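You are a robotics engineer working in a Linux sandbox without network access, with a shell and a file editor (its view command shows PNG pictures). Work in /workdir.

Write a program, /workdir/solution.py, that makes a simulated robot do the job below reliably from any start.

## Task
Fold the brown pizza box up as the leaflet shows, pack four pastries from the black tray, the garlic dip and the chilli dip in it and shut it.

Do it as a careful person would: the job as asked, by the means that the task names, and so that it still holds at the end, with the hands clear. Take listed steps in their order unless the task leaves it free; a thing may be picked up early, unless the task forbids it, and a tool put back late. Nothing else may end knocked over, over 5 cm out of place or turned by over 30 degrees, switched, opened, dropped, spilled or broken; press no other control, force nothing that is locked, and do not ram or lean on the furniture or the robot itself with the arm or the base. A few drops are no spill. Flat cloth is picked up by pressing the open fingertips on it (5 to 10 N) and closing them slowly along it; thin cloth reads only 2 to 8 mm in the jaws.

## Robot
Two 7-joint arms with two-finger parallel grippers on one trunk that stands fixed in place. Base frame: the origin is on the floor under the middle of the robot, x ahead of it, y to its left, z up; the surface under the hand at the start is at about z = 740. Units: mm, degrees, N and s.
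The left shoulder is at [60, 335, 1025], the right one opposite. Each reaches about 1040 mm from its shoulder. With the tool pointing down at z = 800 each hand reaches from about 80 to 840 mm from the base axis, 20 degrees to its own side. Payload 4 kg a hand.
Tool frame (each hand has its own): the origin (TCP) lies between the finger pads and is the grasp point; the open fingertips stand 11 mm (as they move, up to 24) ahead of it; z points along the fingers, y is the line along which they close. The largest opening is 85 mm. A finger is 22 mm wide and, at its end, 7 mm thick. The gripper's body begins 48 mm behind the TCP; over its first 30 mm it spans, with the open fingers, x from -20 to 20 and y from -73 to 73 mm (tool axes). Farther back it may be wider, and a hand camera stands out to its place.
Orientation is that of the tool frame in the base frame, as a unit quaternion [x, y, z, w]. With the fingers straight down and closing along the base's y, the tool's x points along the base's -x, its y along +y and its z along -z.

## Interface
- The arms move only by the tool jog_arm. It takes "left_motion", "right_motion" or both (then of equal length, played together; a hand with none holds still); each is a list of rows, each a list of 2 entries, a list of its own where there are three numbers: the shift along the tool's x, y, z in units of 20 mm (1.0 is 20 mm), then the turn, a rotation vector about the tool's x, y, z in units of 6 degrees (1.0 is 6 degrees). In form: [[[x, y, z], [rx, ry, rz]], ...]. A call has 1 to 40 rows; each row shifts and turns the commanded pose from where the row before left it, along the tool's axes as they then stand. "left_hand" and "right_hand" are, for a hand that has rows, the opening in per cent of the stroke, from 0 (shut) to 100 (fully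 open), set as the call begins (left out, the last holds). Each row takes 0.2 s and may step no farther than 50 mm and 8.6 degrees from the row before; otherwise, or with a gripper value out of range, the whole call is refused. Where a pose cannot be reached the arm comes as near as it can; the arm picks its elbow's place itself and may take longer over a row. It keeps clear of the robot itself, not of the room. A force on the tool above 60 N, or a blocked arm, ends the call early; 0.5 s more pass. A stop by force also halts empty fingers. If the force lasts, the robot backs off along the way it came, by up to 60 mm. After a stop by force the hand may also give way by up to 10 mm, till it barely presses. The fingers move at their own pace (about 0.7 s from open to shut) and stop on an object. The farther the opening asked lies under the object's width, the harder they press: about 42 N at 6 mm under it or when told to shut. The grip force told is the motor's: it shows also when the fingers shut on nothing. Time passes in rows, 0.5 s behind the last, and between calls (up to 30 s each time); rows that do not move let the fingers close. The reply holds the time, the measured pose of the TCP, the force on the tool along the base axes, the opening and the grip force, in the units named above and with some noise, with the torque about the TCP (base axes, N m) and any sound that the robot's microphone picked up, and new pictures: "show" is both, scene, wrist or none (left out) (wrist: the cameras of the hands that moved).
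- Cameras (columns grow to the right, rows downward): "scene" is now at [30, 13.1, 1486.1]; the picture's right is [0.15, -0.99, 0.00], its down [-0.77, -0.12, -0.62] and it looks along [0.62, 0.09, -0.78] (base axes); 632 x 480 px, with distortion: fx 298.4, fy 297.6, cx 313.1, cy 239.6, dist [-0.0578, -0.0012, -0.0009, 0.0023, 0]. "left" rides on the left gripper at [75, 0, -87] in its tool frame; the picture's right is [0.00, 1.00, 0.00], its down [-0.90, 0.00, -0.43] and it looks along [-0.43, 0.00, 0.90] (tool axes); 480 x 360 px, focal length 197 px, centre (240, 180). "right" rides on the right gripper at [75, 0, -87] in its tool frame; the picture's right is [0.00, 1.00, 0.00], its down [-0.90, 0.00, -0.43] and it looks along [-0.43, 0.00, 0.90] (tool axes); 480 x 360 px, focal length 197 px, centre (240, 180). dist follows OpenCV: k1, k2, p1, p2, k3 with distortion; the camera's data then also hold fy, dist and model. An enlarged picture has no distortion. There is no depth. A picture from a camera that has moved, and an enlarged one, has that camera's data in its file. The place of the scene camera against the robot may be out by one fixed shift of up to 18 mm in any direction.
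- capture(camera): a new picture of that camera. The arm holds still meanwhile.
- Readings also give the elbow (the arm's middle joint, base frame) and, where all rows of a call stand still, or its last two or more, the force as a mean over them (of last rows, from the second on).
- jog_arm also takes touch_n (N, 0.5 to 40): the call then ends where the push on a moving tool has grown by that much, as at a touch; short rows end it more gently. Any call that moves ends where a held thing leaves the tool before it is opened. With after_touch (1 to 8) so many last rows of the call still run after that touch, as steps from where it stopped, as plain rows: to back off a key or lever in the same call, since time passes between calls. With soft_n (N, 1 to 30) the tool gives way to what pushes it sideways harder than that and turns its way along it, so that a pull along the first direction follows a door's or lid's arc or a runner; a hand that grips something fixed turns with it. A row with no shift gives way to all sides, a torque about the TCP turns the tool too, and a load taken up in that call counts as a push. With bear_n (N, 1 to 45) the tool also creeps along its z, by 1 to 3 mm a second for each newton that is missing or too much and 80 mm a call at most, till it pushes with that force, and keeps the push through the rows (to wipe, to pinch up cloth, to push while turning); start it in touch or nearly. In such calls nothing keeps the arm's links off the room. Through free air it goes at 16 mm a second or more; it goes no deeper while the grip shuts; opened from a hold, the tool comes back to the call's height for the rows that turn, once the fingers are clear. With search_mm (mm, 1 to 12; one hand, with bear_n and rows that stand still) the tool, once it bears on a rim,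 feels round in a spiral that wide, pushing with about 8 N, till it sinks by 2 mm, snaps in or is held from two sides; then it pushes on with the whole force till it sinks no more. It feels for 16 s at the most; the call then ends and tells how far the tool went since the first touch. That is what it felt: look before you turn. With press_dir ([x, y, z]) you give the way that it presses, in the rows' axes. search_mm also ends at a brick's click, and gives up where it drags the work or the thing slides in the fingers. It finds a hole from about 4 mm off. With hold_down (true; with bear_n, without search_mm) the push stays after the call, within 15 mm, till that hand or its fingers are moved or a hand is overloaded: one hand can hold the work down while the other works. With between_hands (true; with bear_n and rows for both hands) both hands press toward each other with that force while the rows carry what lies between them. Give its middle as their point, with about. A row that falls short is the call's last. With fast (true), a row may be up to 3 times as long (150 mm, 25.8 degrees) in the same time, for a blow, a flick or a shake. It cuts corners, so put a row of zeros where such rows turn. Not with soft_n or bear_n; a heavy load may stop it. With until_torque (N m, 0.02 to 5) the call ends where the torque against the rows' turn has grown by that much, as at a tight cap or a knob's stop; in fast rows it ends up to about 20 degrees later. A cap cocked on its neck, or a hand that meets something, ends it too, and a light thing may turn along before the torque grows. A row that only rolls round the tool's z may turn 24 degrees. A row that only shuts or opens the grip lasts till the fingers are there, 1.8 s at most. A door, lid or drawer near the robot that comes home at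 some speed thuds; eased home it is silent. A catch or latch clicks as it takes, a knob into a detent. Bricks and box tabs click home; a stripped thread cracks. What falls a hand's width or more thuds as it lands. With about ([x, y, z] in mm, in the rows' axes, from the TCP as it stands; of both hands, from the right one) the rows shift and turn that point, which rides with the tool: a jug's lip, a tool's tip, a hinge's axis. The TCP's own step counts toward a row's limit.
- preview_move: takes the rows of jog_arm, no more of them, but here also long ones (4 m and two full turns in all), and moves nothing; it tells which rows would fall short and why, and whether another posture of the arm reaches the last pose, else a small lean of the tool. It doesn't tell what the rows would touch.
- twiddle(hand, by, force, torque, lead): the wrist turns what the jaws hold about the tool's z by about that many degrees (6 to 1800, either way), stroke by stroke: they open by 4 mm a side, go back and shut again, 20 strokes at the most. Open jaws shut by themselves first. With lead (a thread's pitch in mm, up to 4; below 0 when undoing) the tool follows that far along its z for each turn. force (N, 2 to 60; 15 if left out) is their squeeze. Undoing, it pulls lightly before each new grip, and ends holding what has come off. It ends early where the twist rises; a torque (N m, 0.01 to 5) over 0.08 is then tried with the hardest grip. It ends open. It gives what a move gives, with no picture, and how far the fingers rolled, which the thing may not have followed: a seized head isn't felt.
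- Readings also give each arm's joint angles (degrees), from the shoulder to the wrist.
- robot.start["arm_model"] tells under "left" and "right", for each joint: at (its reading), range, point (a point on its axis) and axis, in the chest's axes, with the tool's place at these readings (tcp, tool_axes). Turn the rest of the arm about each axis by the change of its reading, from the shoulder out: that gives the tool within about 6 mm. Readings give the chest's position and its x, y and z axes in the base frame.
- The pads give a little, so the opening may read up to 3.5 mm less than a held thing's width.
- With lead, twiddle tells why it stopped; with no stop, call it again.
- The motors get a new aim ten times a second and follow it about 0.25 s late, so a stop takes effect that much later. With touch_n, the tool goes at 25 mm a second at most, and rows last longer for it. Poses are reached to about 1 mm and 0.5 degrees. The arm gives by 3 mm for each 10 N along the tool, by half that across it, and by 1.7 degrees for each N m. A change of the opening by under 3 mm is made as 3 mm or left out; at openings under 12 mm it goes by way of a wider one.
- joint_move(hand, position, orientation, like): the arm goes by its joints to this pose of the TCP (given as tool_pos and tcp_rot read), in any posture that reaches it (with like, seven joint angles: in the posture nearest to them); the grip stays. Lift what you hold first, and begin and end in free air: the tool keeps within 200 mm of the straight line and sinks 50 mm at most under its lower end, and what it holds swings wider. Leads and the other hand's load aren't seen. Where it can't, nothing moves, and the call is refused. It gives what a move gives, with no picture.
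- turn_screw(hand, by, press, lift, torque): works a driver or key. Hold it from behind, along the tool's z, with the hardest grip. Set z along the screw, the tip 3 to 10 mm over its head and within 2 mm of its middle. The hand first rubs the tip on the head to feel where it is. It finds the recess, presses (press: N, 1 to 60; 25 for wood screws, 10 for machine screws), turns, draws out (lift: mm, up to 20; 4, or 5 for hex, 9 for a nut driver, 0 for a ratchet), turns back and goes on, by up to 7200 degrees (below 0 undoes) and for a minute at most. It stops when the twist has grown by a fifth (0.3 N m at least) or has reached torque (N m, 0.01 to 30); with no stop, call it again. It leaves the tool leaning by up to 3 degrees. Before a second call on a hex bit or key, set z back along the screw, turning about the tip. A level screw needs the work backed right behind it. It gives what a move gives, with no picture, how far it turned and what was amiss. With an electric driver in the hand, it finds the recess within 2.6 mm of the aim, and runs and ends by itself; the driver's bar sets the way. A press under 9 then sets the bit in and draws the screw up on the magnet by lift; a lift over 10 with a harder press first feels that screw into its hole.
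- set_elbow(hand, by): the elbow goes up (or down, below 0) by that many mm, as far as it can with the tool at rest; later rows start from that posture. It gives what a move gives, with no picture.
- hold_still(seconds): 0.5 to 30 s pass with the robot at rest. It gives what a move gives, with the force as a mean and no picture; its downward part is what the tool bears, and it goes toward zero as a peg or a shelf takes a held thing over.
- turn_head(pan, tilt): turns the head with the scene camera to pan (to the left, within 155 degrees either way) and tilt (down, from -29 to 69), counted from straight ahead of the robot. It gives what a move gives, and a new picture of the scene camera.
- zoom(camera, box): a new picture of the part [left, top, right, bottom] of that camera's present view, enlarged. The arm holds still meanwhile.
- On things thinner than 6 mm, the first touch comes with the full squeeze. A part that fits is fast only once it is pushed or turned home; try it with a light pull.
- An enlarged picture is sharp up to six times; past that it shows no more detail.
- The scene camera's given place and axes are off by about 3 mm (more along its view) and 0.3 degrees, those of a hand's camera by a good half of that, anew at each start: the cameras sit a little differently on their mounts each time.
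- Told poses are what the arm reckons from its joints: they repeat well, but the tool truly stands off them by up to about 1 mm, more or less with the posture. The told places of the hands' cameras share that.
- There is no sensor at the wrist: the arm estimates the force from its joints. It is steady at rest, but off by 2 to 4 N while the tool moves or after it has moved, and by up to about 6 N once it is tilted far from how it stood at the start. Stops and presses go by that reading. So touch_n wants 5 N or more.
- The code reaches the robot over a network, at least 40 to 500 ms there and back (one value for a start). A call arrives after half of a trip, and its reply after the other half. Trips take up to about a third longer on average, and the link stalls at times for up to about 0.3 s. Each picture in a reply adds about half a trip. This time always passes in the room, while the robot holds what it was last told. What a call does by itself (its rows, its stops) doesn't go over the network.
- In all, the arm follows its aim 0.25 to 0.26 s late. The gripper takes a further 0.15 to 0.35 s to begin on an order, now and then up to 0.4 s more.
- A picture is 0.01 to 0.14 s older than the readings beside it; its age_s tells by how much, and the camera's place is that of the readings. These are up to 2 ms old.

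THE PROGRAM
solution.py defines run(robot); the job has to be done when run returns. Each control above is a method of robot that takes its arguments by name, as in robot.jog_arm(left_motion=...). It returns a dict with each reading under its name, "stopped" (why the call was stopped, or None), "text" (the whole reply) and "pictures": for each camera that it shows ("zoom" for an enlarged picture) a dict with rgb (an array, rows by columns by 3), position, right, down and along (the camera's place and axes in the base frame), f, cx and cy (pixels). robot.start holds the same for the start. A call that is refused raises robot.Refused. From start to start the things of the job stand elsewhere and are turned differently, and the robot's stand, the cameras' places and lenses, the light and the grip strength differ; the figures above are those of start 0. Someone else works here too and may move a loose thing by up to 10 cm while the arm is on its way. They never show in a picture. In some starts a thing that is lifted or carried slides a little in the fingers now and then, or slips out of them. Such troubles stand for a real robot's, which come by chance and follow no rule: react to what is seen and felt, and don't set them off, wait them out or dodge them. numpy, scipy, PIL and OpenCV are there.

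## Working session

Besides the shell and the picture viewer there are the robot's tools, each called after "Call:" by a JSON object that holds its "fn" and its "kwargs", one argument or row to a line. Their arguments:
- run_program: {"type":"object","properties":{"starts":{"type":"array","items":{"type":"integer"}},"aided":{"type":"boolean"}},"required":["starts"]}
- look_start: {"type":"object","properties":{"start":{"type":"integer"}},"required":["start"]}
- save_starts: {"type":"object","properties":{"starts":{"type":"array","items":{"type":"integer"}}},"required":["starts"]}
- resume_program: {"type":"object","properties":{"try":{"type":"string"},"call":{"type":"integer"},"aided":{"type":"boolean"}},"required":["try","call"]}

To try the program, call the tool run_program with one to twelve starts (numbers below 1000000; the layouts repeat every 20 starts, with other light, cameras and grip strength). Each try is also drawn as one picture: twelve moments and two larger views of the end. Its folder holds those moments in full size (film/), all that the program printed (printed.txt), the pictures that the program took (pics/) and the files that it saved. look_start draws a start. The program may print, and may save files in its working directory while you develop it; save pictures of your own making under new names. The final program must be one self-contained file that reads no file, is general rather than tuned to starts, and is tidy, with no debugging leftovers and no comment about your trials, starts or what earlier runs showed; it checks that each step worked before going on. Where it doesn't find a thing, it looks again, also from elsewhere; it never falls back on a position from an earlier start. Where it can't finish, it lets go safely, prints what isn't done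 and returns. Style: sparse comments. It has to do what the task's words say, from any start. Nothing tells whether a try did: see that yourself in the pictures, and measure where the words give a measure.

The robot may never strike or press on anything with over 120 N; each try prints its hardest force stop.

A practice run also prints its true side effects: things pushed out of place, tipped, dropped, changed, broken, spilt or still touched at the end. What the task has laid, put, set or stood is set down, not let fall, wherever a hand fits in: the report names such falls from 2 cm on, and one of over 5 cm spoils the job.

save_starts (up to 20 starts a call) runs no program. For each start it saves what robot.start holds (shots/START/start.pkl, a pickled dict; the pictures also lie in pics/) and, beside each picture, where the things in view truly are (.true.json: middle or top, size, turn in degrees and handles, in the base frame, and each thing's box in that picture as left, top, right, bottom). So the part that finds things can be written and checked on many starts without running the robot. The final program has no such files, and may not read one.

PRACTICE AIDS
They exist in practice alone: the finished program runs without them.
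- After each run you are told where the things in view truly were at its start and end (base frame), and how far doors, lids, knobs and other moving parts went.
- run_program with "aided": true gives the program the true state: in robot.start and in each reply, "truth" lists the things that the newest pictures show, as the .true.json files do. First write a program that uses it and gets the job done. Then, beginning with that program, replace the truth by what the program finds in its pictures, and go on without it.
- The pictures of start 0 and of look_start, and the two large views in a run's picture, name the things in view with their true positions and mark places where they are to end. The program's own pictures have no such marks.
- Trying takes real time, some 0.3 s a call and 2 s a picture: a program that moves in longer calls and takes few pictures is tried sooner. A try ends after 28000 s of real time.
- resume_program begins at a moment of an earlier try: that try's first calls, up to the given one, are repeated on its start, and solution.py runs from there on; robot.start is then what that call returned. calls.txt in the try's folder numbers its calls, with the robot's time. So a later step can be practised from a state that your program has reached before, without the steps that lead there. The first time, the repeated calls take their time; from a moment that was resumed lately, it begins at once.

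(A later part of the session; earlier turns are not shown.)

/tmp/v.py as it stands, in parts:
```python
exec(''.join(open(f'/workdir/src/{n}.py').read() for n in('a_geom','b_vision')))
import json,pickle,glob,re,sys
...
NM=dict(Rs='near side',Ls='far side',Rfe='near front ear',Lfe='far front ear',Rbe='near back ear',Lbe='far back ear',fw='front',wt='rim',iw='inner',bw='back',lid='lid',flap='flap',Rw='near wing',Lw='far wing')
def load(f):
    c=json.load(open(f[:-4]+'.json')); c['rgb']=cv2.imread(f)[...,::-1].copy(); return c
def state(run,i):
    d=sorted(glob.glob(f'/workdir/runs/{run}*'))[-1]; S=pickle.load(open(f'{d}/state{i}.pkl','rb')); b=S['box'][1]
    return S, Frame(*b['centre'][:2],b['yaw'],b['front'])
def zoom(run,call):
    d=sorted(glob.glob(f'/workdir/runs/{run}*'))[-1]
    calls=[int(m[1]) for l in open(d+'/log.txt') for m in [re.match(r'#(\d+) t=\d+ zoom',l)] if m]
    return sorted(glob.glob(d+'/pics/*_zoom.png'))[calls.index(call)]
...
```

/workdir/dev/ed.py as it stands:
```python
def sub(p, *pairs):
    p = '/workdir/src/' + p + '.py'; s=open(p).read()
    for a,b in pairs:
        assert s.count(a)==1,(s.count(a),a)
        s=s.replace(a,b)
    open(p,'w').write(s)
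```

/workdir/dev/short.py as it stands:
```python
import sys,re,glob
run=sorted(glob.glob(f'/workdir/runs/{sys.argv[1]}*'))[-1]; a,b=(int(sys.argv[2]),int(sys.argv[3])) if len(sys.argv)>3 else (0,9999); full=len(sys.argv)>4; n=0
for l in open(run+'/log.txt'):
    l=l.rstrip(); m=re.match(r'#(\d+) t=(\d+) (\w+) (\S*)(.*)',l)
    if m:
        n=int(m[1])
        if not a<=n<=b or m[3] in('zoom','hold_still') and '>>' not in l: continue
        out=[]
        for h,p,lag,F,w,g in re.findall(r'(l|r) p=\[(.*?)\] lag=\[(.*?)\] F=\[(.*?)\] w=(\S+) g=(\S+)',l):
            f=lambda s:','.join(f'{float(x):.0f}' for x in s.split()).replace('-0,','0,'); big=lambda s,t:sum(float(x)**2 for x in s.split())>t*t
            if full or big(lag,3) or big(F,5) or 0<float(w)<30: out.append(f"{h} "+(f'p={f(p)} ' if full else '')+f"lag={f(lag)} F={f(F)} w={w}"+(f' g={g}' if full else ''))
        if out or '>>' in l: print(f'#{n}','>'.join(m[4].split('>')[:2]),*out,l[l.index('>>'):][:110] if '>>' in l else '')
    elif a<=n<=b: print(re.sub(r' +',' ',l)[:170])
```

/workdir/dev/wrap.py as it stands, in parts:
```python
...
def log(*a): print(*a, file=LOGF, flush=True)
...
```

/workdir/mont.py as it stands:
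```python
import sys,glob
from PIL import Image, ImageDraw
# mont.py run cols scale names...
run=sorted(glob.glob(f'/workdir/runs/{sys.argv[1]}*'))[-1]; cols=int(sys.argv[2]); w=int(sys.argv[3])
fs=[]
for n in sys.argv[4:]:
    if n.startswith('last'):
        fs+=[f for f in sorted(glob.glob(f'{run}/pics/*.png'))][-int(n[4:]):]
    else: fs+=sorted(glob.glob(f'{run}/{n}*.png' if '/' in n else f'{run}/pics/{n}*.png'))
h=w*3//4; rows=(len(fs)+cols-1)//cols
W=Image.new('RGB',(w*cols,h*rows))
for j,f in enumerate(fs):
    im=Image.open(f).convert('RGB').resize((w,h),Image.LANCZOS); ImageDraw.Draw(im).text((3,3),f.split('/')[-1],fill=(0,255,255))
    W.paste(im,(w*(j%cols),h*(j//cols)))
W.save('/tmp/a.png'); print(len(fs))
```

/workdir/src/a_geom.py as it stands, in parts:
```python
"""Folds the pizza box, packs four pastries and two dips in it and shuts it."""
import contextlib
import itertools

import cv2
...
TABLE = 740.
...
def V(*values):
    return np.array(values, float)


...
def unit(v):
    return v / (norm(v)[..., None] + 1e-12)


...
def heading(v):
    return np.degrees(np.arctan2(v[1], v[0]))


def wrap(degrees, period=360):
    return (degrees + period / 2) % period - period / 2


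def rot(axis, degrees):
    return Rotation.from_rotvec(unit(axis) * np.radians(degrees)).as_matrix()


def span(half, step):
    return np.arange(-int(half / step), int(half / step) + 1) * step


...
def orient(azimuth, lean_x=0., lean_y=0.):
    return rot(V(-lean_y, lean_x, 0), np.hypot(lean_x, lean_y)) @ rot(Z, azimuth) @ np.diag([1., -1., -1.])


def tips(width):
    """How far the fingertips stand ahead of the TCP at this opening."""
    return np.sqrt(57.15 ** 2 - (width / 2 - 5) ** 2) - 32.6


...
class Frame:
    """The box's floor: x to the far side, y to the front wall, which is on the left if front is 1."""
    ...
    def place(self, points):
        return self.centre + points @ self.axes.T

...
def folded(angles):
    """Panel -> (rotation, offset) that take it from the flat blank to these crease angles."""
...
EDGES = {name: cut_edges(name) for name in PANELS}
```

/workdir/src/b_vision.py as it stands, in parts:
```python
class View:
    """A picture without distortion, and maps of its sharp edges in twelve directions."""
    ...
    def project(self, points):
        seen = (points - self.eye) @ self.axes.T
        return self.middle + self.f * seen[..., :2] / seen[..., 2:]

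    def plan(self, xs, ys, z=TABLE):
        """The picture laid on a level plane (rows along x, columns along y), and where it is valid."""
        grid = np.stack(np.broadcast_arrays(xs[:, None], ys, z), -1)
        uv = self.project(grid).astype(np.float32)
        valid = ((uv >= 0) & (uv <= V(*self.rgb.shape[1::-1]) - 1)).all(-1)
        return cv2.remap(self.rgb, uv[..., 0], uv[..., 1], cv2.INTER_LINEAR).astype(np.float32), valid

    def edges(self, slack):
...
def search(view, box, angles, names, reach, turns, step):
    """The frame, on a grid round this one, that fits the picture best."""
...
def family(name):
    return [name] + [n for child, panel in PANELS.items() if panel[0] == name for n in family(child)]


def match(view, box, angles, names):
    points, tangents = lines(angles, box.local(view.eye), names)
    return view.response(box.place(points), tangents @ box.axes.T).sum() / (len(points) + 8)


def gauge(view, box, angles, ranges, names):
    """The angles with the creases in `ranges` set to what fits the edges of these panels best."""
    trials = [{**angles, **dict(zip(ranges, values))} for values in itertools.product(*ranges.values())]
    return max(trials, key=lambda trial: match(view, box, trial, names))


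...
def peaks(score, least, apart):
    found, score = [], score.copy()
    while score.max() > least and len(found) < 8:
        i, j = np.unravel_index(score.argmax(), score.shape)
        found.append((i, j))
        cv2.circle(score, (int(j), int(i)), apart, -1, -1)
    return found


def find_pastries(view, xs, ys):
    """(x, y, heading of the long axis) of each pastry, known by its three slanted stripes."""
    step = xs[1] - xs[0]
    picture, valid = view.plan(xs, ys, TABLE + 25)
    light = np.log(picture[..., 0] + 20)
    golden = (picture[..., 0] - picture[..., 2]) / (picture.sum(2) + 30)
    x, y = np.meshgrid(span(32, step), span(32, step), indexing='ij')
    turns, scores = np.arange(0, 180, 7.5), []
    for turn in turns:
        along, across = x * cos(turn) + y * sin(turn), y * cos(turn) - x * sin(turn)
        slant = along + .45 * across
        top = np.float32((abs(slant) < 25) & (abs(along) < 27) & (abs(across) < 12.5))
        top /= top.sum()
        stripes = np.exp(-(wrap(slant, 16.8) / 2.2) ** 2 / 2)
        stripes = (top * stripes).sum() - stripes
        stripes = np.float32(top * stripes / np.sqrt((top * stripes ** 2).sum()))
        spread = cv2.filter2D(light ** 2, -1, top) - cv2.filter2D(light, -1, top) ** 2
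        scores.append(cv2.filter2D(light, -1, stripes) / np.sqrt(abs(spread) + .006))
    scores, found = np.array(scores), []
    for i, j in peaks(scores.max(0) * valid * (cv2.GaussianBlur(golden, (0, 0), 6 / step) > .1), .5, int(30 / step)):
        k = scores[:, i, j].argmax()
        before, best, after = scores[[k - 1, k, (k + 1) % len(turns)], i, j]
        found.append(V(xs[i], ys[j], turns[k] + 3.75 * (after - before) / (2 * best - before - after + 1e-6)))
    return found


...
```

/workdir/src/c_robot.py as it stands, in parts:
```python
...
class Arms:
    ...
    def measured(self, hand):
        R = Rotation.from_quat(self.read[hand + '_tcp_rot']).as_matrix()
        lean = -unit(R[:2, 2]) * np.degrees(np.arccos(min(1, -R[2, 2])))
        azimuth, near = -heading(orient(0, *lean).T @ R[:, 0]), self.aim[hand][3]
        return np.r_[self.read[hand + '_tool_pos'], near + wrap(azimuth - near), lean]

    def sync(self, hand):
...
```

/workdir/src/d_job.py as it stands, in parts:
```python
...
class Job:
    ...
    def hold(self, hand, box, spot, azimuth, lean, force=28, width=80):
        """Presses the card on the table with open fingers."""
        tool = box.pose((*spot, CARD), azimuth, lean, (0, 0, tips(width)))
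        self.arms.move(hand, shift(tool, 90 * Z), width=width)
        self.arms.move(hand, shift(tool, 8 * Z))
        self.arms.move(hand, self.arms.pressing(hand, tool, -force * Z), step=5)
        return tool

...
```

View /workdir/runs/035_start9/film.png

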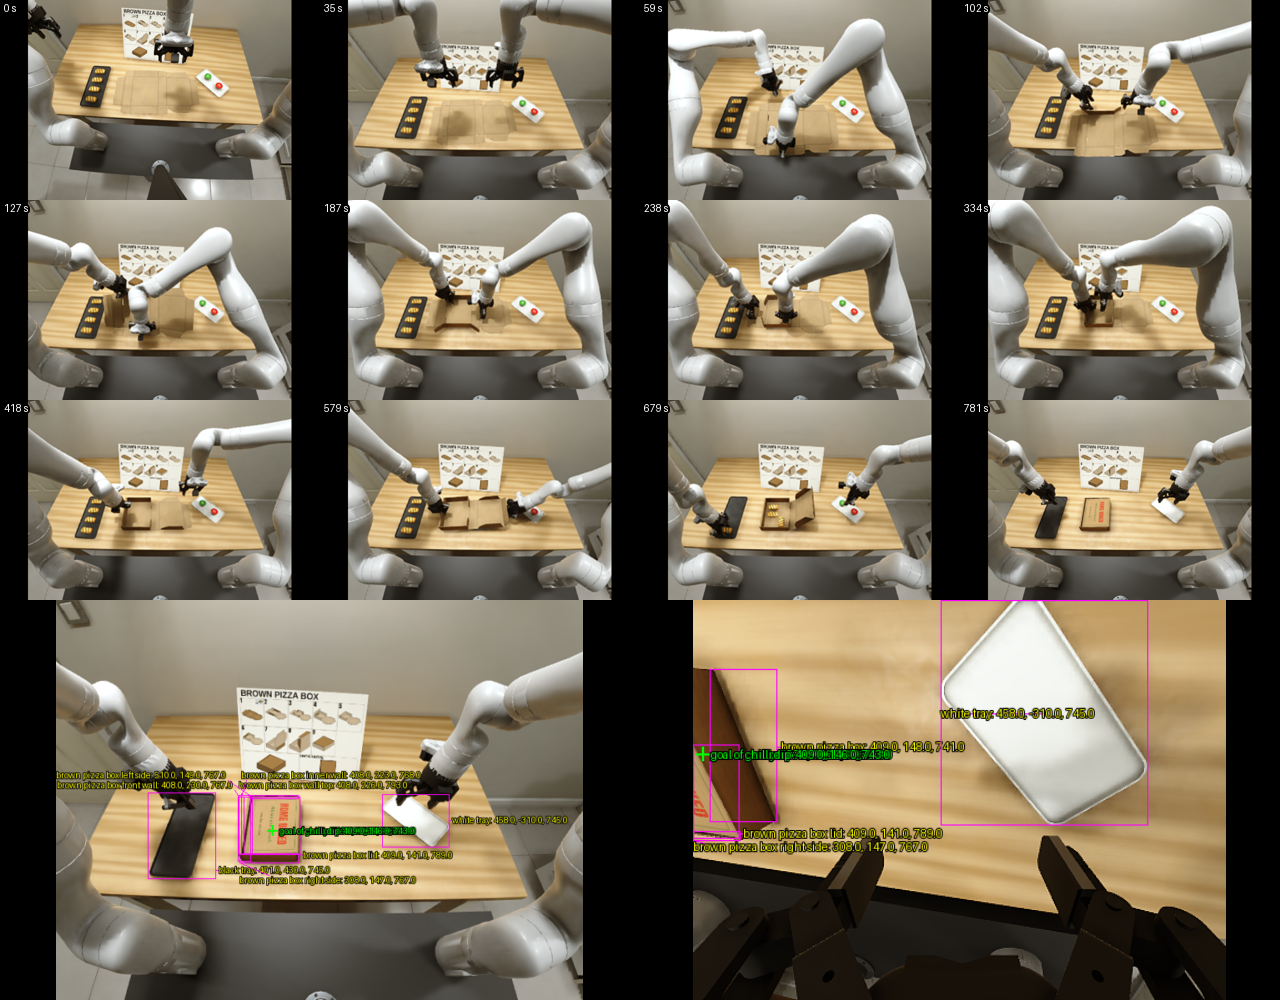

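```bash
cd /workdir; python3 mont.py 002_start1 3 420 00; python3 dev/short.py 035_start9 0 400 | head -150
```

```text
10
=== 0 find the blank from call 0
 EST clicks 0 edge 198.0
=== 1 fold the far side from call 12
 LOC [380.1 114.2],2.1 moved=0 score=0.85 err=[0.1 0.2],0.1 tilt=0
#16 far_side:772>slide_to_edge:763 r lag=1,1,6 F=-1,-2,11 w=81.6 
#17 far_side:772>slide_to_edge:764 r lag=4,1,4 F=4,-1,8 w=81.9 
 LOC [320.9 111.9],1.0 moved=4 score=1.00 err=[-0.1 -1.1],-0.0 tilt=0
#29 far_side:796 r lag=3,3,17 F=-2,-4,34 w=85.5 
 LOC [314.2 112.2],1.9 moved=9 score=0.90 err=[-0.8 -1.8],-0.1 tilt=0 Ls=27
#31 far_side:799>push_over:720 l lag=10,-2,9 F=13,-2,18 w=0.0 
 LOC [313.9 113.2],1.9 moved=1 score=0.80 err=[-0.1 -0.8],-0.1 tilt=0 Lfe=-35
 EST Ls=92 Lfe=-33 Lbe=-36 clicks 0 edge 198.0
=== 2 fold the near side from call 36
 LOC [313.9 112.9],1.9 moved=0 score=0.93 err=[-0.1 -1.1],-0.1 tilt=0 Ls=92 Lfe=-35 Lbe=-35
#41 near_side:837>lift_near_side:819 l lag=0,-2,-1 F=0,-2,2 w=2.9 
#42 near_side:837>lift_near_side:820 l lag=0,-2,-1 F=1,-1,-0 w=2.9 
 LOC [430. 138.9],-0.1 moved=3 score=0.63 err=[0. 0.9],-0.1 tilt=0 Ls=90 Lfe=-35 Lbe=-35
#46 near_side:837>lift_near_side:824 r lag=1,0,13 F=-1,-7,21 w=84.0 
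#47 near_side:837>lift_near_side:826 l lag=1,-1,-1 F=3,2,0 w=3.1 
#51 near_side:837>lift_near_side:830 l lag=1,-2,-1 F=1,-2,-0 w=2.9 
 LOC [430.8 139.2],0.3 moved=2 score=0.40 err=[0.8 1.2],0.3 tilt=0 Rs=24 Ls=90 Lfe=-35
#59 near_side:846>hold:702 l lag=2,2,12 F=-2,6,24 w=84.5 
#61 near_side:847>bend:732 r lag=-8,4,9 F=-13,-2,19 w=0.0 
 LOC [431.8 134.9],0.8 moved=5 score=0.54 err=[ 0.8 -2.1],-0.2 tilt=0
 EST Rs=90 Ls=92 Rfe=-33 Lfe=-33 Rbe=-39 Lbe=-36 clicks 0 edge 198.0
=== 3 fold the ears from call 66
 LOC [431.8 135.2],0.8 moved=0 score=0.67 err=[ 0.8 -1.8],-0.2 tilt=0 Lfe=-35 Rbe=-35 Lbe=-35
#71 ears:877>hold:702 r lag=3,3,12 F=-1,-2,22 w=83.7 
 LOC [431. 136.9],1.1 moved=3 score=0.30 err=[1. 1.9],0.1 tilt=0 Rfe=70 Lfe=76 Lbe=-35
#85 ears:877>hold:702 l lag=2,0,9 F=0,-1,21 w=82.7 
 LOC [430.8 133.9],1.1 moved=3 score=0.33 err=[ 0.8 -1.1],0.1 tilt=0
TROUBLE the near back ear stands at 0 degrees ['ears:887', 'demand:687']
 EST Rs=83 Ls=84 Rfe=69 Lfe=72 Rbe=0 Lbe=90 clicks 0 edge 198.0
 LOC [430.8 134.4],1.1 moved=0 score=0.77 err=[ 0.8 -0.6],0.1 tilt=0 Rfe=70 Lfe=76 Lbe=87
#105 ears:877>hold:702 l lag=2,0,9 F=2,-3,21 w=83.2 
 LOC [430.2 134.2],0.9 moved=1 score=0.72 err=[ 0.2 -0.8],-0.1 tilt=0 Rfe=70 Lfe=76
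 EST Rs=83 Ls=83 Rfe=69 Lfe=75 Rbe=87 Lbe=90 clicks 0 edge 198.0
=== 4 fold the front wall from call 112
 LOC [430.2 134.4],1.1 moved=1 score=0.52 err=[ 0.2 -0.6],0.1 tilt=0 Rs=84 Rfe=70 Rbe=87
#117 front_wall:903>pinch:712 r lag=0,0,1 F=0,-2,-1 w=2.9 
#118 front_wall:905 r lag=0,0,1 F=1,-2,-1 w=2.9 
#121 front_wall:908 r lag=0,0,1 F=0,-2,1 w=2.9 
#126 front_wall:911>hold:702 r lag=2,6,21 F=-2,-3,31 w=84.8 
 LOC [433.5 133.2],0.8 moved=4 score=0.42 err=[ 2.5 -0.8],-0.2 tilt=0 Rs=87 Rbe=87 Lbe=87 fw=9 wt=4 iw=4
#134 front_wall:925 l lag=0,1,0 F=0,-2,1 w=9.1 
 EST Rs=90 Ls=90 Rfe=90 Lfe=90 Rbe=87 Lbe=90 fw=90 wt=88 iw=92 clicks 0 edge 198.0
=== 5 lock the tabs from call 136
 LOC [431. 123.4],1.1 moved=11 score=0.66 err=[ 0. -1.6],0.1 tilt=0 Rs=91 Rfe=90 Lfe=90 fw=90 wt=78 iw=101
#140 lock_front:945 l lag=2,0,10 F=-1,1,22 w=0.0 >> heard: click, click
#143 lock_front:945 l lag=3,0,11 F=-1,-2,22 w=0.0 
 EST Rs=90 Ls=90 Rfe=90 Lfe=90 Rbe=87 Lbe=90 fw=90 wt=88 iw=92 clicks 2 edge 198.0
=== 6 fold the near wing from call 145
 LOC [430.5 123.9],1.2 moved=1 score=0.58 err=[-0.5 -1.1],0.2 tilt=0 Rs=91 Ls=91 Rfe=90 Lfe=90 fw=89 wt=88 iw=91
#150 wing:990>lift_wing:976 l lag=0,1,-0 F=-2,0,0 w=9.6 
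#151 wing:990>lift_wing:976 l lag=1,1,0 F=1,0,0 w=9.6 
 LOC [411.5 136.4],0.1 moved=2 score=0.50 err=[-0.5 0.4],0.1 tilt=0 Rs=91 Ls=91 Rfe=90 Lfe=90 fw=90 wt=88 iw=92
#155 wing:990>lift_wing:978 r lag=0,0,8 F=0,-5,22 w=47.6 
#156 wing:990>lift_wing:980 l lag=2,1,1 F=4,-1,-2 w=9.6 
#159 wing:990>lift_wing:983 l lag=1,1,0 F=0,0,3 w=9.6 
 LOC [410.2 136.7],0.4 moved=2 score=0.23 err=[-0.8 -0.3],0.4 tilt=0 Rs=91 Rbe=87 Rw=21
#166 wing:1001>hold:702 r lag=4,3,15 F=-2,-1,34 w=84.8 
 LOC [411. 137.7],0.3 moved=2 score=0.67 err=[0. 0.7],0.3 tilt=0 Rfe=90 Lfe=90 fw=89 wt=88 iw=92
 EST Rs=90 Ls=90 Rfe=90 Lfe=90 Rbe=87 Lbe=90 fw=90 wt=88 iw=92 Rw=93 clicks 2 edge 198.0
=== 7 fold the far wing from call 173
 LOC [410.8 137.7],0.3 moved=0 score=0.69 err=[-0.2 0.7],0.3 tilt=0 Rs=91 Ls=91 Rfe=90 Lfe=90 fw=89 wt=88 iw=92
#178 wing:990>lift_wing:976 l lag=1,1,1 F=0,-2,-3 w=9.6 
#181 wing:990>lift_wing:978 r lag=3,-1,13 F=-2,-6,21 w=47.6 
#182 wing:990>lift_wing:980 l lag=0,1,1 F=-2,0,0 w=9.6 
#185 wing:990>lift_wing:983 l lag=0,0,2 F=2,0,3 w=9.6 
 LOC [410.8 137.9],0.5 moved=1 score=0.75 err=[-0.2 -0.1],-0.5 tilt=0 Ls=91 Rbe=87 Lbe=87 Rw=95 Lw=21
#192 wing:1001>hold:702 l lag=2,-4,18 F=-2,0,32 w=85.3 
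#194 wing:1002>bend:732 r lag=3,0,1 F=4,-2,3 w=0.0 
 LOC [410.8 138.4],0.5 moved=0 score=0.78 err=[-0.2 0.4],-0.5 tilt=0 Rfe=90 Lfe=90 fw=89 wt=87 iw=92
 EST Rs=90 Ls=90 Rfe=90 Lfe=90 Rbe=87 Lbe=90 fw=90 wt=88 iw=92 Rw=93 Lw=96 clicks 2 edge 198.0
=== 8 fold the flap from call 199
 LOC [410.8 136.9],0.5 moved=2 score=0.65 err=[-0.2 -1.1],-0.5 tilt=0 Rs=91 Ls=91 Rfe=90 Lfe=90 fw=89 wt=87 iw=92
#204 flap:1017>take_front:954 l lag=0,2,0 F=2,0,0 w=9.6 
#205 flap:1019 l lag=0,2,1 F=2,-1,-0 w=9.6 
#208 flap:1022 l lag=-1,2,0 F=1,-1,-1 w=9.6 
#213 flap:1025>hold:702 l lag=3,-4,20 F=-1,0,34 w=85.3 
 LOC [409.5 144.2],0.2 moved=8 score=0.62 err=[-0.5 0.2],0.2 tilt=1 Rbe=87 Lbe=87 flap=3 Rw=95 Lw=97
 LOC [409.2 144.4],0.3 moved=1 score=0.74 err=[-0.8 0.4],0.3 tilt=0 Rfe=90 Lfe=90 fw=89 wt=87 iw=92 flap=3
TROUBLE the flap stands at 7 degrees ['flap:1035', 'demand:687']
 EST Rs=90 Ls=90 Rfe=90 Lfe=90 Rbe=87 Lbe=90 fw=90 wt=88 iw=92 flap=7 Rw=93 Lw=96 clicks 2 edge 198.0
 LOC [409.2 142.4],0.4 moved=2 score=0.63 err=[-0.8 -1.6],0.4 tilt=0 Rs=91 Ls=91 Rfe=90 Lfe=90 fw=89 wt=87 iw=92 flap=3
#229 flap:1017>take_front:954 l lag=0,0,-0 F=0,1,1 w=9.6 
#230 flap:1019 l lag=0,-1,-0 F=1,-2,-1 w=9.6 
#233 flap:1022 l lag=0,0,-0 F=0,-1,0 w=9.6 
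#238 flap:1025>hold:702 l lag=4,-6,20 F=-2,0,34 w=85.3 
 LOC [410. 147.4],0.2 moved=6 score=0.59 err=[0. 0.4],0.2 tilt=1 Rbe=87 Lbe=87 flap=26 Rw=95 Lw=97
#240 flap:1028>push_over:720 r lag=-1,-1,0 F=-1,-6,-0 w=0.0 
 LOC [409.2 147.4],0.4 moved=1 score=0.71 err=[-0.8 0.4],0.4 tilt=0 Rfe=90 Lfe=90 fw=89 wt=87 iw=92 flap=57
 EST Rs=90 Ls=90 Rfe=90 Lfe=90 Rbe=87 Lbe=90 fw=90 wt=88 iw=92 flap=51 Rw=93 Lw=96 clicks 2 edge 198.0
=== 9 raise the back wall from call 245
 LOC [409. 145.9],0.6 moved=2 score=0.66 err=[-1. -1.1],0.6 tilt=0 Rs=91 Ls=91 Rfe=90 Lfe=90 fw=89 wt=87 iw=92 flap=57
#250 back_wall:1042>take_front:954 l lag=1,1,-0 F=0,0,-0 w=9.6 
#251 back_wall:1045 l lag=0,0,-1 F=1,-2,2 w=9.6 
#254 back_wall:1048 l lag=1,0,2 F=0,0,6 w=9.6 
 LOC [408.5 146.2],0.4 moved=1 score=0.44 err=[-0.5 0.2],-0.6 tilt=0 Rfe=90 Lfe=90 fw=90 wt=87 iw=92 flap=56
 EST Rs=90 Ls=90 Rfe=90 Lfe=90 Rbe=87 Lbe=90 fw=90 wt=88 iw=92 bw=39 lid=12 flap=51 Rw=93 Lw=96 clicks 2 edge 198.0
=== 10 pack a pastry from call 261
 LOC [408. 146.2],0.6 moved=1 score=0.56 err=[-1. 0.2],-0.4 tilt=0 Rs=91 Rfe=90 Rbe=87 fw=90 wt=87 iw=92 bw=42 Rw=95
 EST Rs=90 Ls=90 Rfe=90 Lfe=90 Rbe=87 Lbe=90 fw=90 wt=88 iw=92 bw=39 lid=12 flap=51 Rw=93 Lw=96 clicks 2 edge 198.0
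=== 11 pack a pastry from call 272
 LOC [408.2 146.2],0.6 moved=0 score=0.55 err=[-0.8 0.2],-0.4 tilt=0 Ls=91 Rfe=90 Lfe=90 Lbe=87 fw=90 wt=87 iw=92 bw=42
 EST Rs=90 Ls=90 Rfe=90 Lfe=90 Rbe=87 Lbe=90 fw=90 wt=88 iw=92 bw=39 lid=12 flap=51 Rw=93 Lw=96 clicks 2 edge 198.0
=== 12 pack a pastry from call 283
 LOC [408.2 145.9],0.4 moved=1 score=0.55 err=[-0.8 -0.1],-0.6 tilt=0 Rs=91 Ls=91 Rfe=90 Lfe=90 Lbe=87 fw=90 wt=87 iw=92
 EST Rs=90 Ls=90 Rfe=90 Lfe=90 Rbe=87 Lbe=90 fw=90 wt=88 iw=92 bw=39 lid=12 flap=51 Rw=93 Lw=96 clicks 2 edge 198.0
=== 13 pack a pastry from call 294
 LOC [408.2 145.7],0.5 moved=0 score=0.52 err=[-0.8 -0.3],-0.5 tilt=0 Rs=90 Rfe=90 Lfe=90 Rbe=87 fw=90 wt=87 iw=92 bw=42
 EST Rs=90 Ls=90 Rfe=90 Lfe=90 Rbe=87 Lbe=90 fw=90 wt=88 iw=92 bw=39 lid=12 flap=51 Rw=93 Lw=96 clicks 2 edge 198.0
=== 14 pack a garlic dip from call 305
 LOC [409. 146.2],0.4 moved=1 score=0.58 err=[0. 0.2],-0.6 tilt=0 Ls=91 Lfe=90 Rbe=87 Lbe=87 wt=87 bw=42 lid=9 Lw=97
 EST Rs=90 Ls=90 Rfe=90 Lfe=90 Rbe=87 Lbe=90 fw=90 wt=88 iw=92 bw=39 lid=12 flap=51 Rw=93 Lw=96 clicks 2 edge 198.0
=== 15 pack a chilli dip from call 317
#324 pack:1140>above:692 r lag=-3,0,-1 F=2,-3,-0 w=42.9 
 LOC [408.8 146.2],0.7 moved=1 score=0.52 err=[-0.2 0.2],-0.3 tilt=0 Rs=90 Ls=90 Rbe=87 Lbe=87 wt=87 iw=92 bw=42 lid=8
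#328 pack:1145 r lag=-3,0,-1 F=1,-3,-0 w=51.2 
 EST Rs=90 Ls=90 Rfe=90 Lfe=90 Rbe=87 Lbe=90 fw=90 wt=88 iw=92 bw=39 lid=12 flap=51 Rw=93 Lw=96 clicks 2 edge 198.0
=== 16 shut the lid from call 328
 LOC [409. 145.9],0.4 moved=1 score=0.69 err=[ 0. -0.1],-0.6 tilt=0 Rfe=90 Lfe=90 fw=90 wt=87 iw=92 lid=8 flap=56
#339 shut:1179 r lag=1,-1,4 F=0,-5,9 w=86.3 
#340 shut:1180 r lag=1,-1,7 F=-1,-6,11 w=86.1 
#343 shut:1183 r lag=2,-1,2 F=0,-3,5 w=85.3 
 LOC [408.5 148.9],1.0 moved=4 score=0.52 err=[-0.5 0.9],0.1 tilt=0 Rfe=90 Lfe=90 fw=89 wt=87 iw=92 flap=85
 EST Rs=90 Ls=90 Rfe=90 Lfe=90 Rbe=90 Lbe=90 fw=90 wt=88 iw=92 bw=90 lid=88 flap=88 Rw=93 Lw=96 clicks 2 edge 198.0
```

View /tmp/a.png

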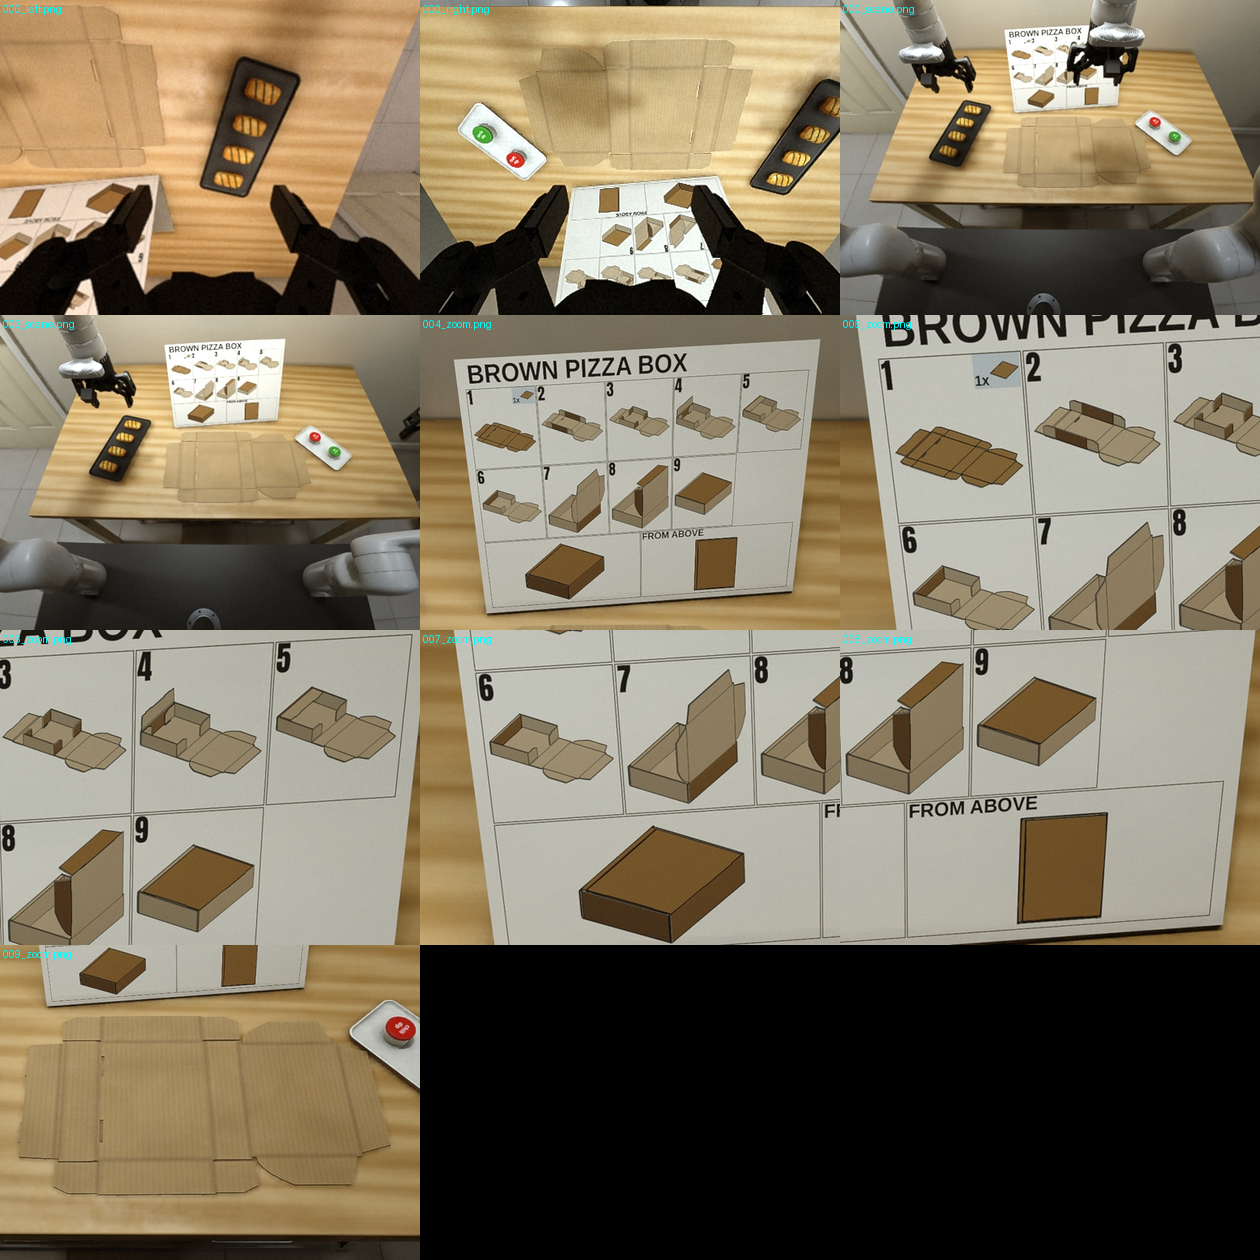

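```bash
cd /workdir
cp -r src src_v1; cat /tmp/t.py; ls -t /tmp/*.py | head
```

```text
exec(open('/tmp/v.py').read())
def feat(view,th):
    a,c=np.meshgrid(np.arange(-25.2,25.3,2.1),span(9,3),indexing='ij'); al=a-.45*c
    P=np.stack([th[0]+al*cos(th[2])-c*sin(th[2]),th[1]+al*sin(th[2])+c*cos(th[2]),0*a+TABLE+25],-1); uv=view.project(P).astype(np.float32)
    p=cv2.remap(view.rgb,uv[...,0],uv[...,1],cv2.INTER_LINEAR).astype(float).mean(1)
    st=np.array([p[k-1:k+2][p[k-1:k+2,0].argmin()] for k in (4,12,20)]); gp=np.array([p[k] for k in (0,8,16,24)])
    con=np.log(np.minimum(gp[:-1,0],gp[1:,0])+20)-np.log(st[:,0]+20); gold=(gp[:,0]-gp[:,2])/(gp.sum(1)+30); green=st[:,1]/st[:,0]-np.maximum(gp[:-1,1]/gp[:-1,0],gp[1:,1]/gp[1:,0])
    return con.min(),np.sort(gold)[1],green.min(),np.sort(con)[1],np.sort(green)[1]
rows=[]
for run in('033_start11','035_start9','035_start18','035_start4'):
    d=sorted(glob.glob(f'/workdir/runs/{run}*'))[-1]; S,b=state(run,10); first=zoom(run,[int(l.split()[0][1:]) for l in open(d+'/log.txt') if 'seek' in l][0])
    for f in sorted(glob.glob(d+'/pics/*.png')):
        if f<first: continue
        z='zoom' in f; v=View(load(f),S['fix'][1] if z else None); m=v.eye+v.axes[2]*(TABLE-v.eye[2])/v.axes[2,2]
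        for th in find_pastries(v,m[0]+span(270 if z else 130,1.5 if z else 1.),m[1]+span(370 if z else 130,1.5 if z else 1.)): rows.append((run[4:],f.split('/')[-1],th.round(),np.array(feat(v,th))))
rows.sort(key=lambda r:r[3][2]); print(len(rows))
for r in rows[:42]: print(*r)
/tmp/t.py
/tmp/v.py
/tmp/exp.py
/tmp/plate.py
/tmp/t7.py
/tmp/t6.py
/tmp/t5.py
/tmp/t4.py
/tmp/lay.py
/tmp/t3.py
```

```bash
cd /workdir; cp /tmp/v.py dev/v.py; cp /tmp/t.py dev/t_pastry.py; time python3 /tmp/t.py
```

```text
174
start18 369_zoom.png [703. -69. 167.] [-0.    0.22 -0.35  0.48 -0.23]
start18 288_left.png [482. 423. 144.] [-0.02  0.06 -0.33  0.04 -0.12]
start18 357_zoom.png [703. -69. 167.] [ 0.    0.22 -0.32  0.5  -0.22]
start18 325_zoom.png [703. -69. 167.] [-0.    0.21 -0.32  0.49 -0.23]
start9 332_left.png [445. 398. 129.] [-0.1   0.07 -0.29  0.39 -0.14]
start18 306_left.png [499. 432.  15.] [-0.1   0.08 -0.26  0.24 -0.16]
start18 329_zoom.png [701. -56. 167.] [ 0.    0.21 -0.26  0.74 -0.18]
start9 397_zoom.png [606. -26. 152.] [-0.    0.18 -0.23  0.65 -0.17]
start9 330_left.png [372. 215.  68.] [-0.05  0.17 -0.23  0.09 -0.02]
start18 301_left.png [686. -60. 157.] [-0.17  0.15 -0.23 -0.08 -0.03]
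start4 301_left.png [380. 342.  83.] [-0.06  0.05 -0.23  0.52 -0.12]
start11 331_left.png [614.  49.  74.] [ 0.17  0.13 -0.2   0.18 -0.02]
start9 341_left.png [353. 130. 135.] [ 0.27  0.23 -0.2   0.57 -0.17]
start4 301_left.png [388. 450.  31.] [-0.3   0.05 -0.2   0.11 -0.08]
start11 347_left.png [615.  49.  74.] [ 0.14  0.13 -0.19  0.18 -0.03]
start11 331_left.png [490. -36. 130.] [ 0.26  0.18 -0.19  0.35 -0.12]
start9 331_zoom.png [492. 208.  97.] [ 0.32  0.16 -0.19  0.47 -0.09]
start18 319_left.png [570. 448.   7.] [ 0.21  0.08 -0.17  0.37 -0.15]
start4 307_zoom.png [676.  43. 145.] [-0.    0.15 -0.16  0.46 -0.1 ]
start11 331_left.png [555.  48.  82.] [ 0.24  0.22 -0.15  0.39 -0.1 ]
start4 313_zoom.png [676.  40. 146.] [ 0.    0.16 -0.15  0.49 -0.12]
start4 298_zoom.png [677.  47. 145.] [-0.    0.15 -0.14  0.46 -0.12]
start9 377_right.png [360.  52.  96.] [-0.14  0.23 -0.11  0.06 -0.06]
start11 304_left.png [447. -83.  91.] [-0.13  0.26 -0.11  0.24 -0.08]
start9 342_zoom.png [457. 153.  89.] [ 0.11  0.26 -0.11  0.72  0.07]
start18 301_left.png [535.  60. 164.] [-0.2   0.23 -0.11  0.29 -0.07]
start9 377_right.png [460. 171.  91.] [ 0.52  0.11 -0.05  0.53 -0.01]
start9 342_zoom.png [406. 153.  91.] [ 0.06  0.33 -0.05  0.75  0.11]
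start9 353_left.png [459. 176.  89.] [ 0.44  0.14 -0.04  0.64 -0.03]
start11 305_zoom.png [591. 279. 100.] [ 0.59  0.1  -0.04  0.7   0.01]
start9 331_zoom.png [451. 168.  90.] [ 0.57  0.32 -0.03  0.72  0.01]
start11 347_left.png [598.  12.  89.] [ 0.32  0.12 -0.03  0.51 -0.03]
start9 338_zoom.png [390. 117.  -2.] [-0.03  0.22 -0.03  0.07 -0.01]
start9 308_left.png [304. 432.  68.] [-0.08  0.25 -0.03  0.1  -0.01]
start11 301_zoom.png [547. -48.   6.] [-0.03  0.31 -0.02  0.54  0.13]
start18 314_zoom.png [461. -41.  -0.] [-0.01  0.19 -0.01  0.06 -0.01]
start18 328_left.png [534. -75.  89.] [-0.03  0.18 -0.01  0.02 -0.  ]
start18 329_zoom.png [ 428. -108.   85.] [ 0.46  0.36 -0.01  0.95  0.08]
start9 330_left.png [461. 142.  89.] [-0.01  0.21 -0.01  0.05 -0.01]
start11 319_zoom.png [658. 292. 103.] [ 0.59  0.16 -0.01  0.7   0.01]
start11 305_zoom.png [658. 292. 103.] [ 0.58  0.15 -0.01  0.68  0.  ]
start18 325_zoom.png [461. -41.  -0.] [-0.    0.19 -0.01  0.05 -0.  ]
real	0m32.769s
user	0m32.473s
sys	0m0.326s
```

```bash
cd /workdir; cat > /tmp/e.py <<'E'
exec(open('/workdir/dev/ed.py').read())
sub('a_geom',
('''def tips(width):''','''def posed(position, R, near):
    """The pose of this position and rotation matrix whose azimuth is nearest to `near`."""
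    lean = -unit(R[:2, 2]) * np.degrees(np.arccos(min(1, -R[2, 2])))
    azimuth = -heading(orient(0, *lean).T @ R[:, 0])
    return np.r_[position, near + wrap(azimuth - near), lean]


def tips(width):'''))
sub('c_robot',
('''        R = Rotation.from_quat(self.read[hand + '_tcp_rot']).as_matrix()
        lean = -unit(R[:2, 2]) * np.degrees(np.arccos(min(1, -R[2, 2])))
        azimuth, near = -heading(orient(0, *lean).T @ R[:, 0]), self.aim[hand][3]
        return np.r_[self.read[hand + '_tool_pos'], near + wrap(azimuth - near), lean]
''','''        R = Rotation.from_quat(self.read[hand + '_tcp_rot']).as_matrix()
        return posed(self.read[hand + '_tool_pos'], R, self.aim[hand][3])
'''))
sub('b_vision',
('''    def plan(self, xs, ys, z=TABLE):
        """The picture laid on a level plane (rows along x, columns along y), and where it is valid."""
        grid = np.stack(np.broadcast_arrays(xs[:, None], ys, z), -1)
        uv = self.project(grid).astype(np.float32)
        valid = ((uv >= 0) & (uv <= V(*self.rgb.shape[1::-1]) - 1)).all(-1)
        return cv2.remap(self.rgb, uv[..., 0], uv[..., 1], cv2.INTER_LINEAR).astype(np.float32), valid
''','''    def sample(self, picture, grid):
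        uv = self.project(grid).astype(np.float32)
        return cv2.remap(picture, uv[..., 0], uv[..., 1], cv2.INTER_LINEAR).astype(np.float32)

    def plan(self, xs, ys, z=TABLE):
        """The picture laid on a level plane (rows along x, columns along y), and where it is valid."""
        grid = np.stack(np.broadcast_arrays(xs[:, None], ys, z), -1)
        uv = self.project(grid)
        return self.sample(self.rgb, grid), ((uv >= 0) & (uv <= V(*self.rgb.shape[1::-1]) - 1)).all(-1)

    @functools.cached_property
    def grain(self):
        light = np.log(self.rgb[..., 0].astype(np.float32) + 25)
        return cv2.GaussianBlur(np.hypot(*np.gradient(light)), (0, 0), 1.2)
'''),
('''def gauge(view, box, angles, ranges, names):''','''def crest(view, box, angles, names):
    """How strongly the flutes show along those cut edges of these panels that face up."""
    placed, points = folded(angles), []
    for name in names:
        (R, t), (at, out) = placed[name], EDGES[name]
        points.append(at[out @ R[2] > .6] @ R.T + t)
    return np.sqrt(view.sample(view.grain, box.place(np.vstack(points))[None])).mean()


def gauge(view, box, angles, ranges, names, score=match):'''),
('key=lambda trial: match(view, box, trial, names))','key=lambda trial: score(view, box, trial, names))'),
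('''def find_pastries(view, xs, ys):''','''def striped(view, thing):
    """Whether three dark stripes, no redder than the crust between them, lie across this place."""
    slant, across = np.meshgrid(span(25.3, 2.1), span(9, 3), indexing='ij')
    grid = np.stack([slant - .45 * across, across, 0 * across], -1) @ rot(Z, thing[2]).T + V(*thing[:2], TABLE + 25)
    profile = view.sample(view.rgb, grid).mean(1) + 1
    red, yellowness = profile[:, 0], profile[:, 1] / profile[:, 0]
    dark = [k + red[k:k + 3].argmin() for k in (3, 11, 19)]
    contrast = np.log((np.minimum(red[:-1:8], red[8::8]) + 20) / (red[dark] + 20))
    tint = yellowness[dark] - np.maximum(yellowness[:-1:8], yellowness[8::8])
    return contrast.min() > .2 and tint.min() > -.09


def find_pastries(view, xs, ys):'''),
('''(2 * best - before - after + 1e-6)))
    return found''','''(2 * best - before - after + 1e-6)))
    return [thing for thing in found if striped(view, thing)]'''),
('while score.max() > least and len(found) < 8:','while score.max() > least and len(found) < 14:'))
sub('a_geom',('import contextlib\n','import contextlib\nimport functools\n'))
E
python3 /tmp/e.py
cat > /tmp/t8.py <<'E'
exec(open('/tmp/v.py').read())
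# sides/ears measurement on pictures taken right before the EST lines
for run in('033_start11','035_start9','035_start18','035_start4','034_start9'):
    d=sorted(glob.glob(f'/workdir/runs/{run}*'))[-1]
    L=open(d+'/log.txt').read().split('\n'); step=0; last=None; loc=None
    for l in L:
        if l.startswith('==='): step=int(l.split()[1])
        m=re.match(r'#(\d+) t=\d+ zoom',l)
        if m: last=int(m[1])
        if 'LOC' in l: loc=l
        if 'EST' in l and step in(1,2,3) and loc:
            try: S,b=state(run,1 if '034' not in run else step)
            except Exception as e: continue
            m=re.search(r'LOC \[\s*(\S+)\s+(\S+)\s*\],(\S+)',loc); b=Frame(float(m[1]),float(m[2]),float(m[3]),b.front)
            v=View(load(zoom(run,last)),S['fix'][1]); A={NM[k]:float(x) for k,x in re.findall(r'(\w+)=(\S+)',l)}
            out=[]
            for side in ('far side','near side')[:1 if step==1 else 2]:
                g=gauge(v,b,A,{side:np.arange(56,116.)},[side],crest); out.append((side,g[side],round(crest(v,b,g,[side])**2,2)))
                for ear in family(side)[1:]:
                    g=gauge(v,b,g,{ear:np.arange(-60,120,2.)},[ear],crest); out.append((g[ear],round(crest(v,b,g,[ear])**2,2)))
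            print(run,step,l.split('clicks')[0].strip(),'|',[tuple(float(y) if not isinstance(y,str) else y for y in x) for x in out])
E
python3 /tmp/t8.py | sed 's/0000000[0-9]*//g; s/9999999[0-9]*//g'
```

```text
033_start11 1 EST Ls=93 Lfe=-33 Lbe=-27 | [('far side', 93.0, 0.23999999463558197), (-32.0, 0.25999999046325684), (-28.0, 0.25999999046325684)]
033_start11 2 EST Rs=90 Ls=93 Rfe=-33 Lfe=-33 Rbe=-36 Lbe=-27 | [('far side', 90.0, 0.20999999344348907), (-32.0, 0.2199999988079071), (-28.0, 0.23000000417232513), ('near side', 90.0, 0.36000001430511475), (-34.0, 0.36000001430511475), (-34.0, 0.33000001311302185)]
033_start11 3 EST Rs=83 Ls=83 Rfe=54 Lfe=54 Rbe=87 Lbe=87 | [('far side', 83.0, 0.2), (54.0, 0.30000001192092896), (86.0, 0.30000001192092896), ('near side', 84.0, 0.3499999940395355), (54.0, 0.3400000035762787), (86.0, 0.3100000023841858)]
033_start11 3 EST Rs=83 Ls=83 Rfe=72 Lfe=78 Rbe=87 Lbe=87 | [('far side', 83.0, 0.2), (76.0, 0.3100000023841858), (86.0, 0.2800000011920929), ('near side', 83.0, 0.36000001430511475), (72.0, 0.3700000047683716), (86.0, 0.30000001192092896)]
035_start9 1 EST Ls=92 Lfe=-33 Lbe=-36 | [('far side', 91.0, 0.30000001192092896), (-34.0, 0.3499999940395355), (-36.0, 0.3100000023841858)]
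035_start9 2 EST Rs=90 Ls=92 Rfe=-33 Lfe=-33 Rbe=-39 Lbe=-36 | [('far side', 90.0, 0.2800000011920929), (-34.0, 0.28999999165534973), (-34.0, 0.25999999046325684), ('near side', 90.0, 0.36000001430511475), (-32.0, 0.33000001311302185), (-36.0, 0.3700000047683716)]
035_start9 3 EST Rs=83 Ls=84 Rfe=69 Lfe=72 Rbe=0 Lbe=90 | [('far side', 84.0, 0.23999999463558197), (74.0, 0.33000001311302185), (88.0, 0.3499999940395355), ('near side', 84.0, 0.3799999952316284), (68.0, 0.3700000047683716), (86.0, 0.3499999940395355)]
035_start9 3 EST Rs=83 Ls=83 Rfe=69 Lfe=75 Rbe=87 Lbe=90 | [('far side', 83.0, 0.23999999463558197), (74.0, 0.3499999940395355), (88.0, 0.36000001430511475), ('near side', 83.0, 0.3700000047683716), (68.0, 0.3799999952316284), (86.0, 0.36000001430511475)]
035_start18 1 EST Ls=89 Lfe=-15 Lbe=-15 | [('far side', 88.0, 0.3799999952316284), (-16.0, 0.3499999940395355), (-16.0, 0.3499999940395355)]
035_start18 2 EST Rs=91 Ls=89 Rfe=-33 Lfe=-15 Rbe=-39 Lbe=-15 | [('far side', 88.0, 0.33000001311302185), (-16.0, 0.3199999928474426), (-16.0, 0.30000001192092896), ('near side', 92.0, 0.4399999976158142), (-34.0, 0.4399999976158142), (-38.0, 0.41999998688697815)]
035_start18 3 EST Rs=84 Ls=80 Rfe=69 Lfe=72 Rbe=87 Lbe=84 | [('far side', 80.0, 0.30000001192092896), (70.0, 0.46000000834465027), (84.0, 0.41999998688697815), ('near side', 84.0, 0.44999998807907104), (70.0, 0.4699999988079071), (86.0, 0.49000000953674316)]
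035_start4 1 EST Ls=0 | [('far side', 114.0, 0.02), (0.0, 0.1599999964237213), (0.0, 0.23000000417232513)]
035_start4 1 EST Ls=88 Lfe=-12 Lbe=-12 | [('far side', 87.0, 0.23000000417232513), (-14.0, 0.2199999988079071), (-12.0, 0.2199999988079071)]
035_start4 2 EST Rs=90 Ls=88 Rfe=-30 Lfe=-12 Rbe=-33 Lbe=-12 | [('far side', 87.0, 0.20999999344348907), (-14.0, 0.2), (-12.0, 0.20999999344348907), ('near side', 90.0, 0.3100000023841858), (-30.0, 0.3199999928474426), (-32.0, 0.28999999165534973)]
035_start4 3 EST Rs=82 Ls=81 Rfe=75 Lfe=69 Rbe=84 Lbe=84 | [('far side', 80.0, 0.18000000715255737), (70.0, 0.27000001072883606), (84.0, 0.23999999463558197), ('near side', 82.0, 0.33000001311302185), (74.0, 0.30000001192092896), (84.0, 0.3100000023841858)]Traceback (most recent call last):
  File "/tmp/t8.py", line 5, in <module>
    L=open(d+'/log.txt').read().split('\n'); step=0; last=None; loc=None
      ~~~~^^^^^^^^^^^^^^
FileNotFoundError: [Errno 2] No such file or directory: '/workdir/runs/034_start9/log.txt'
```

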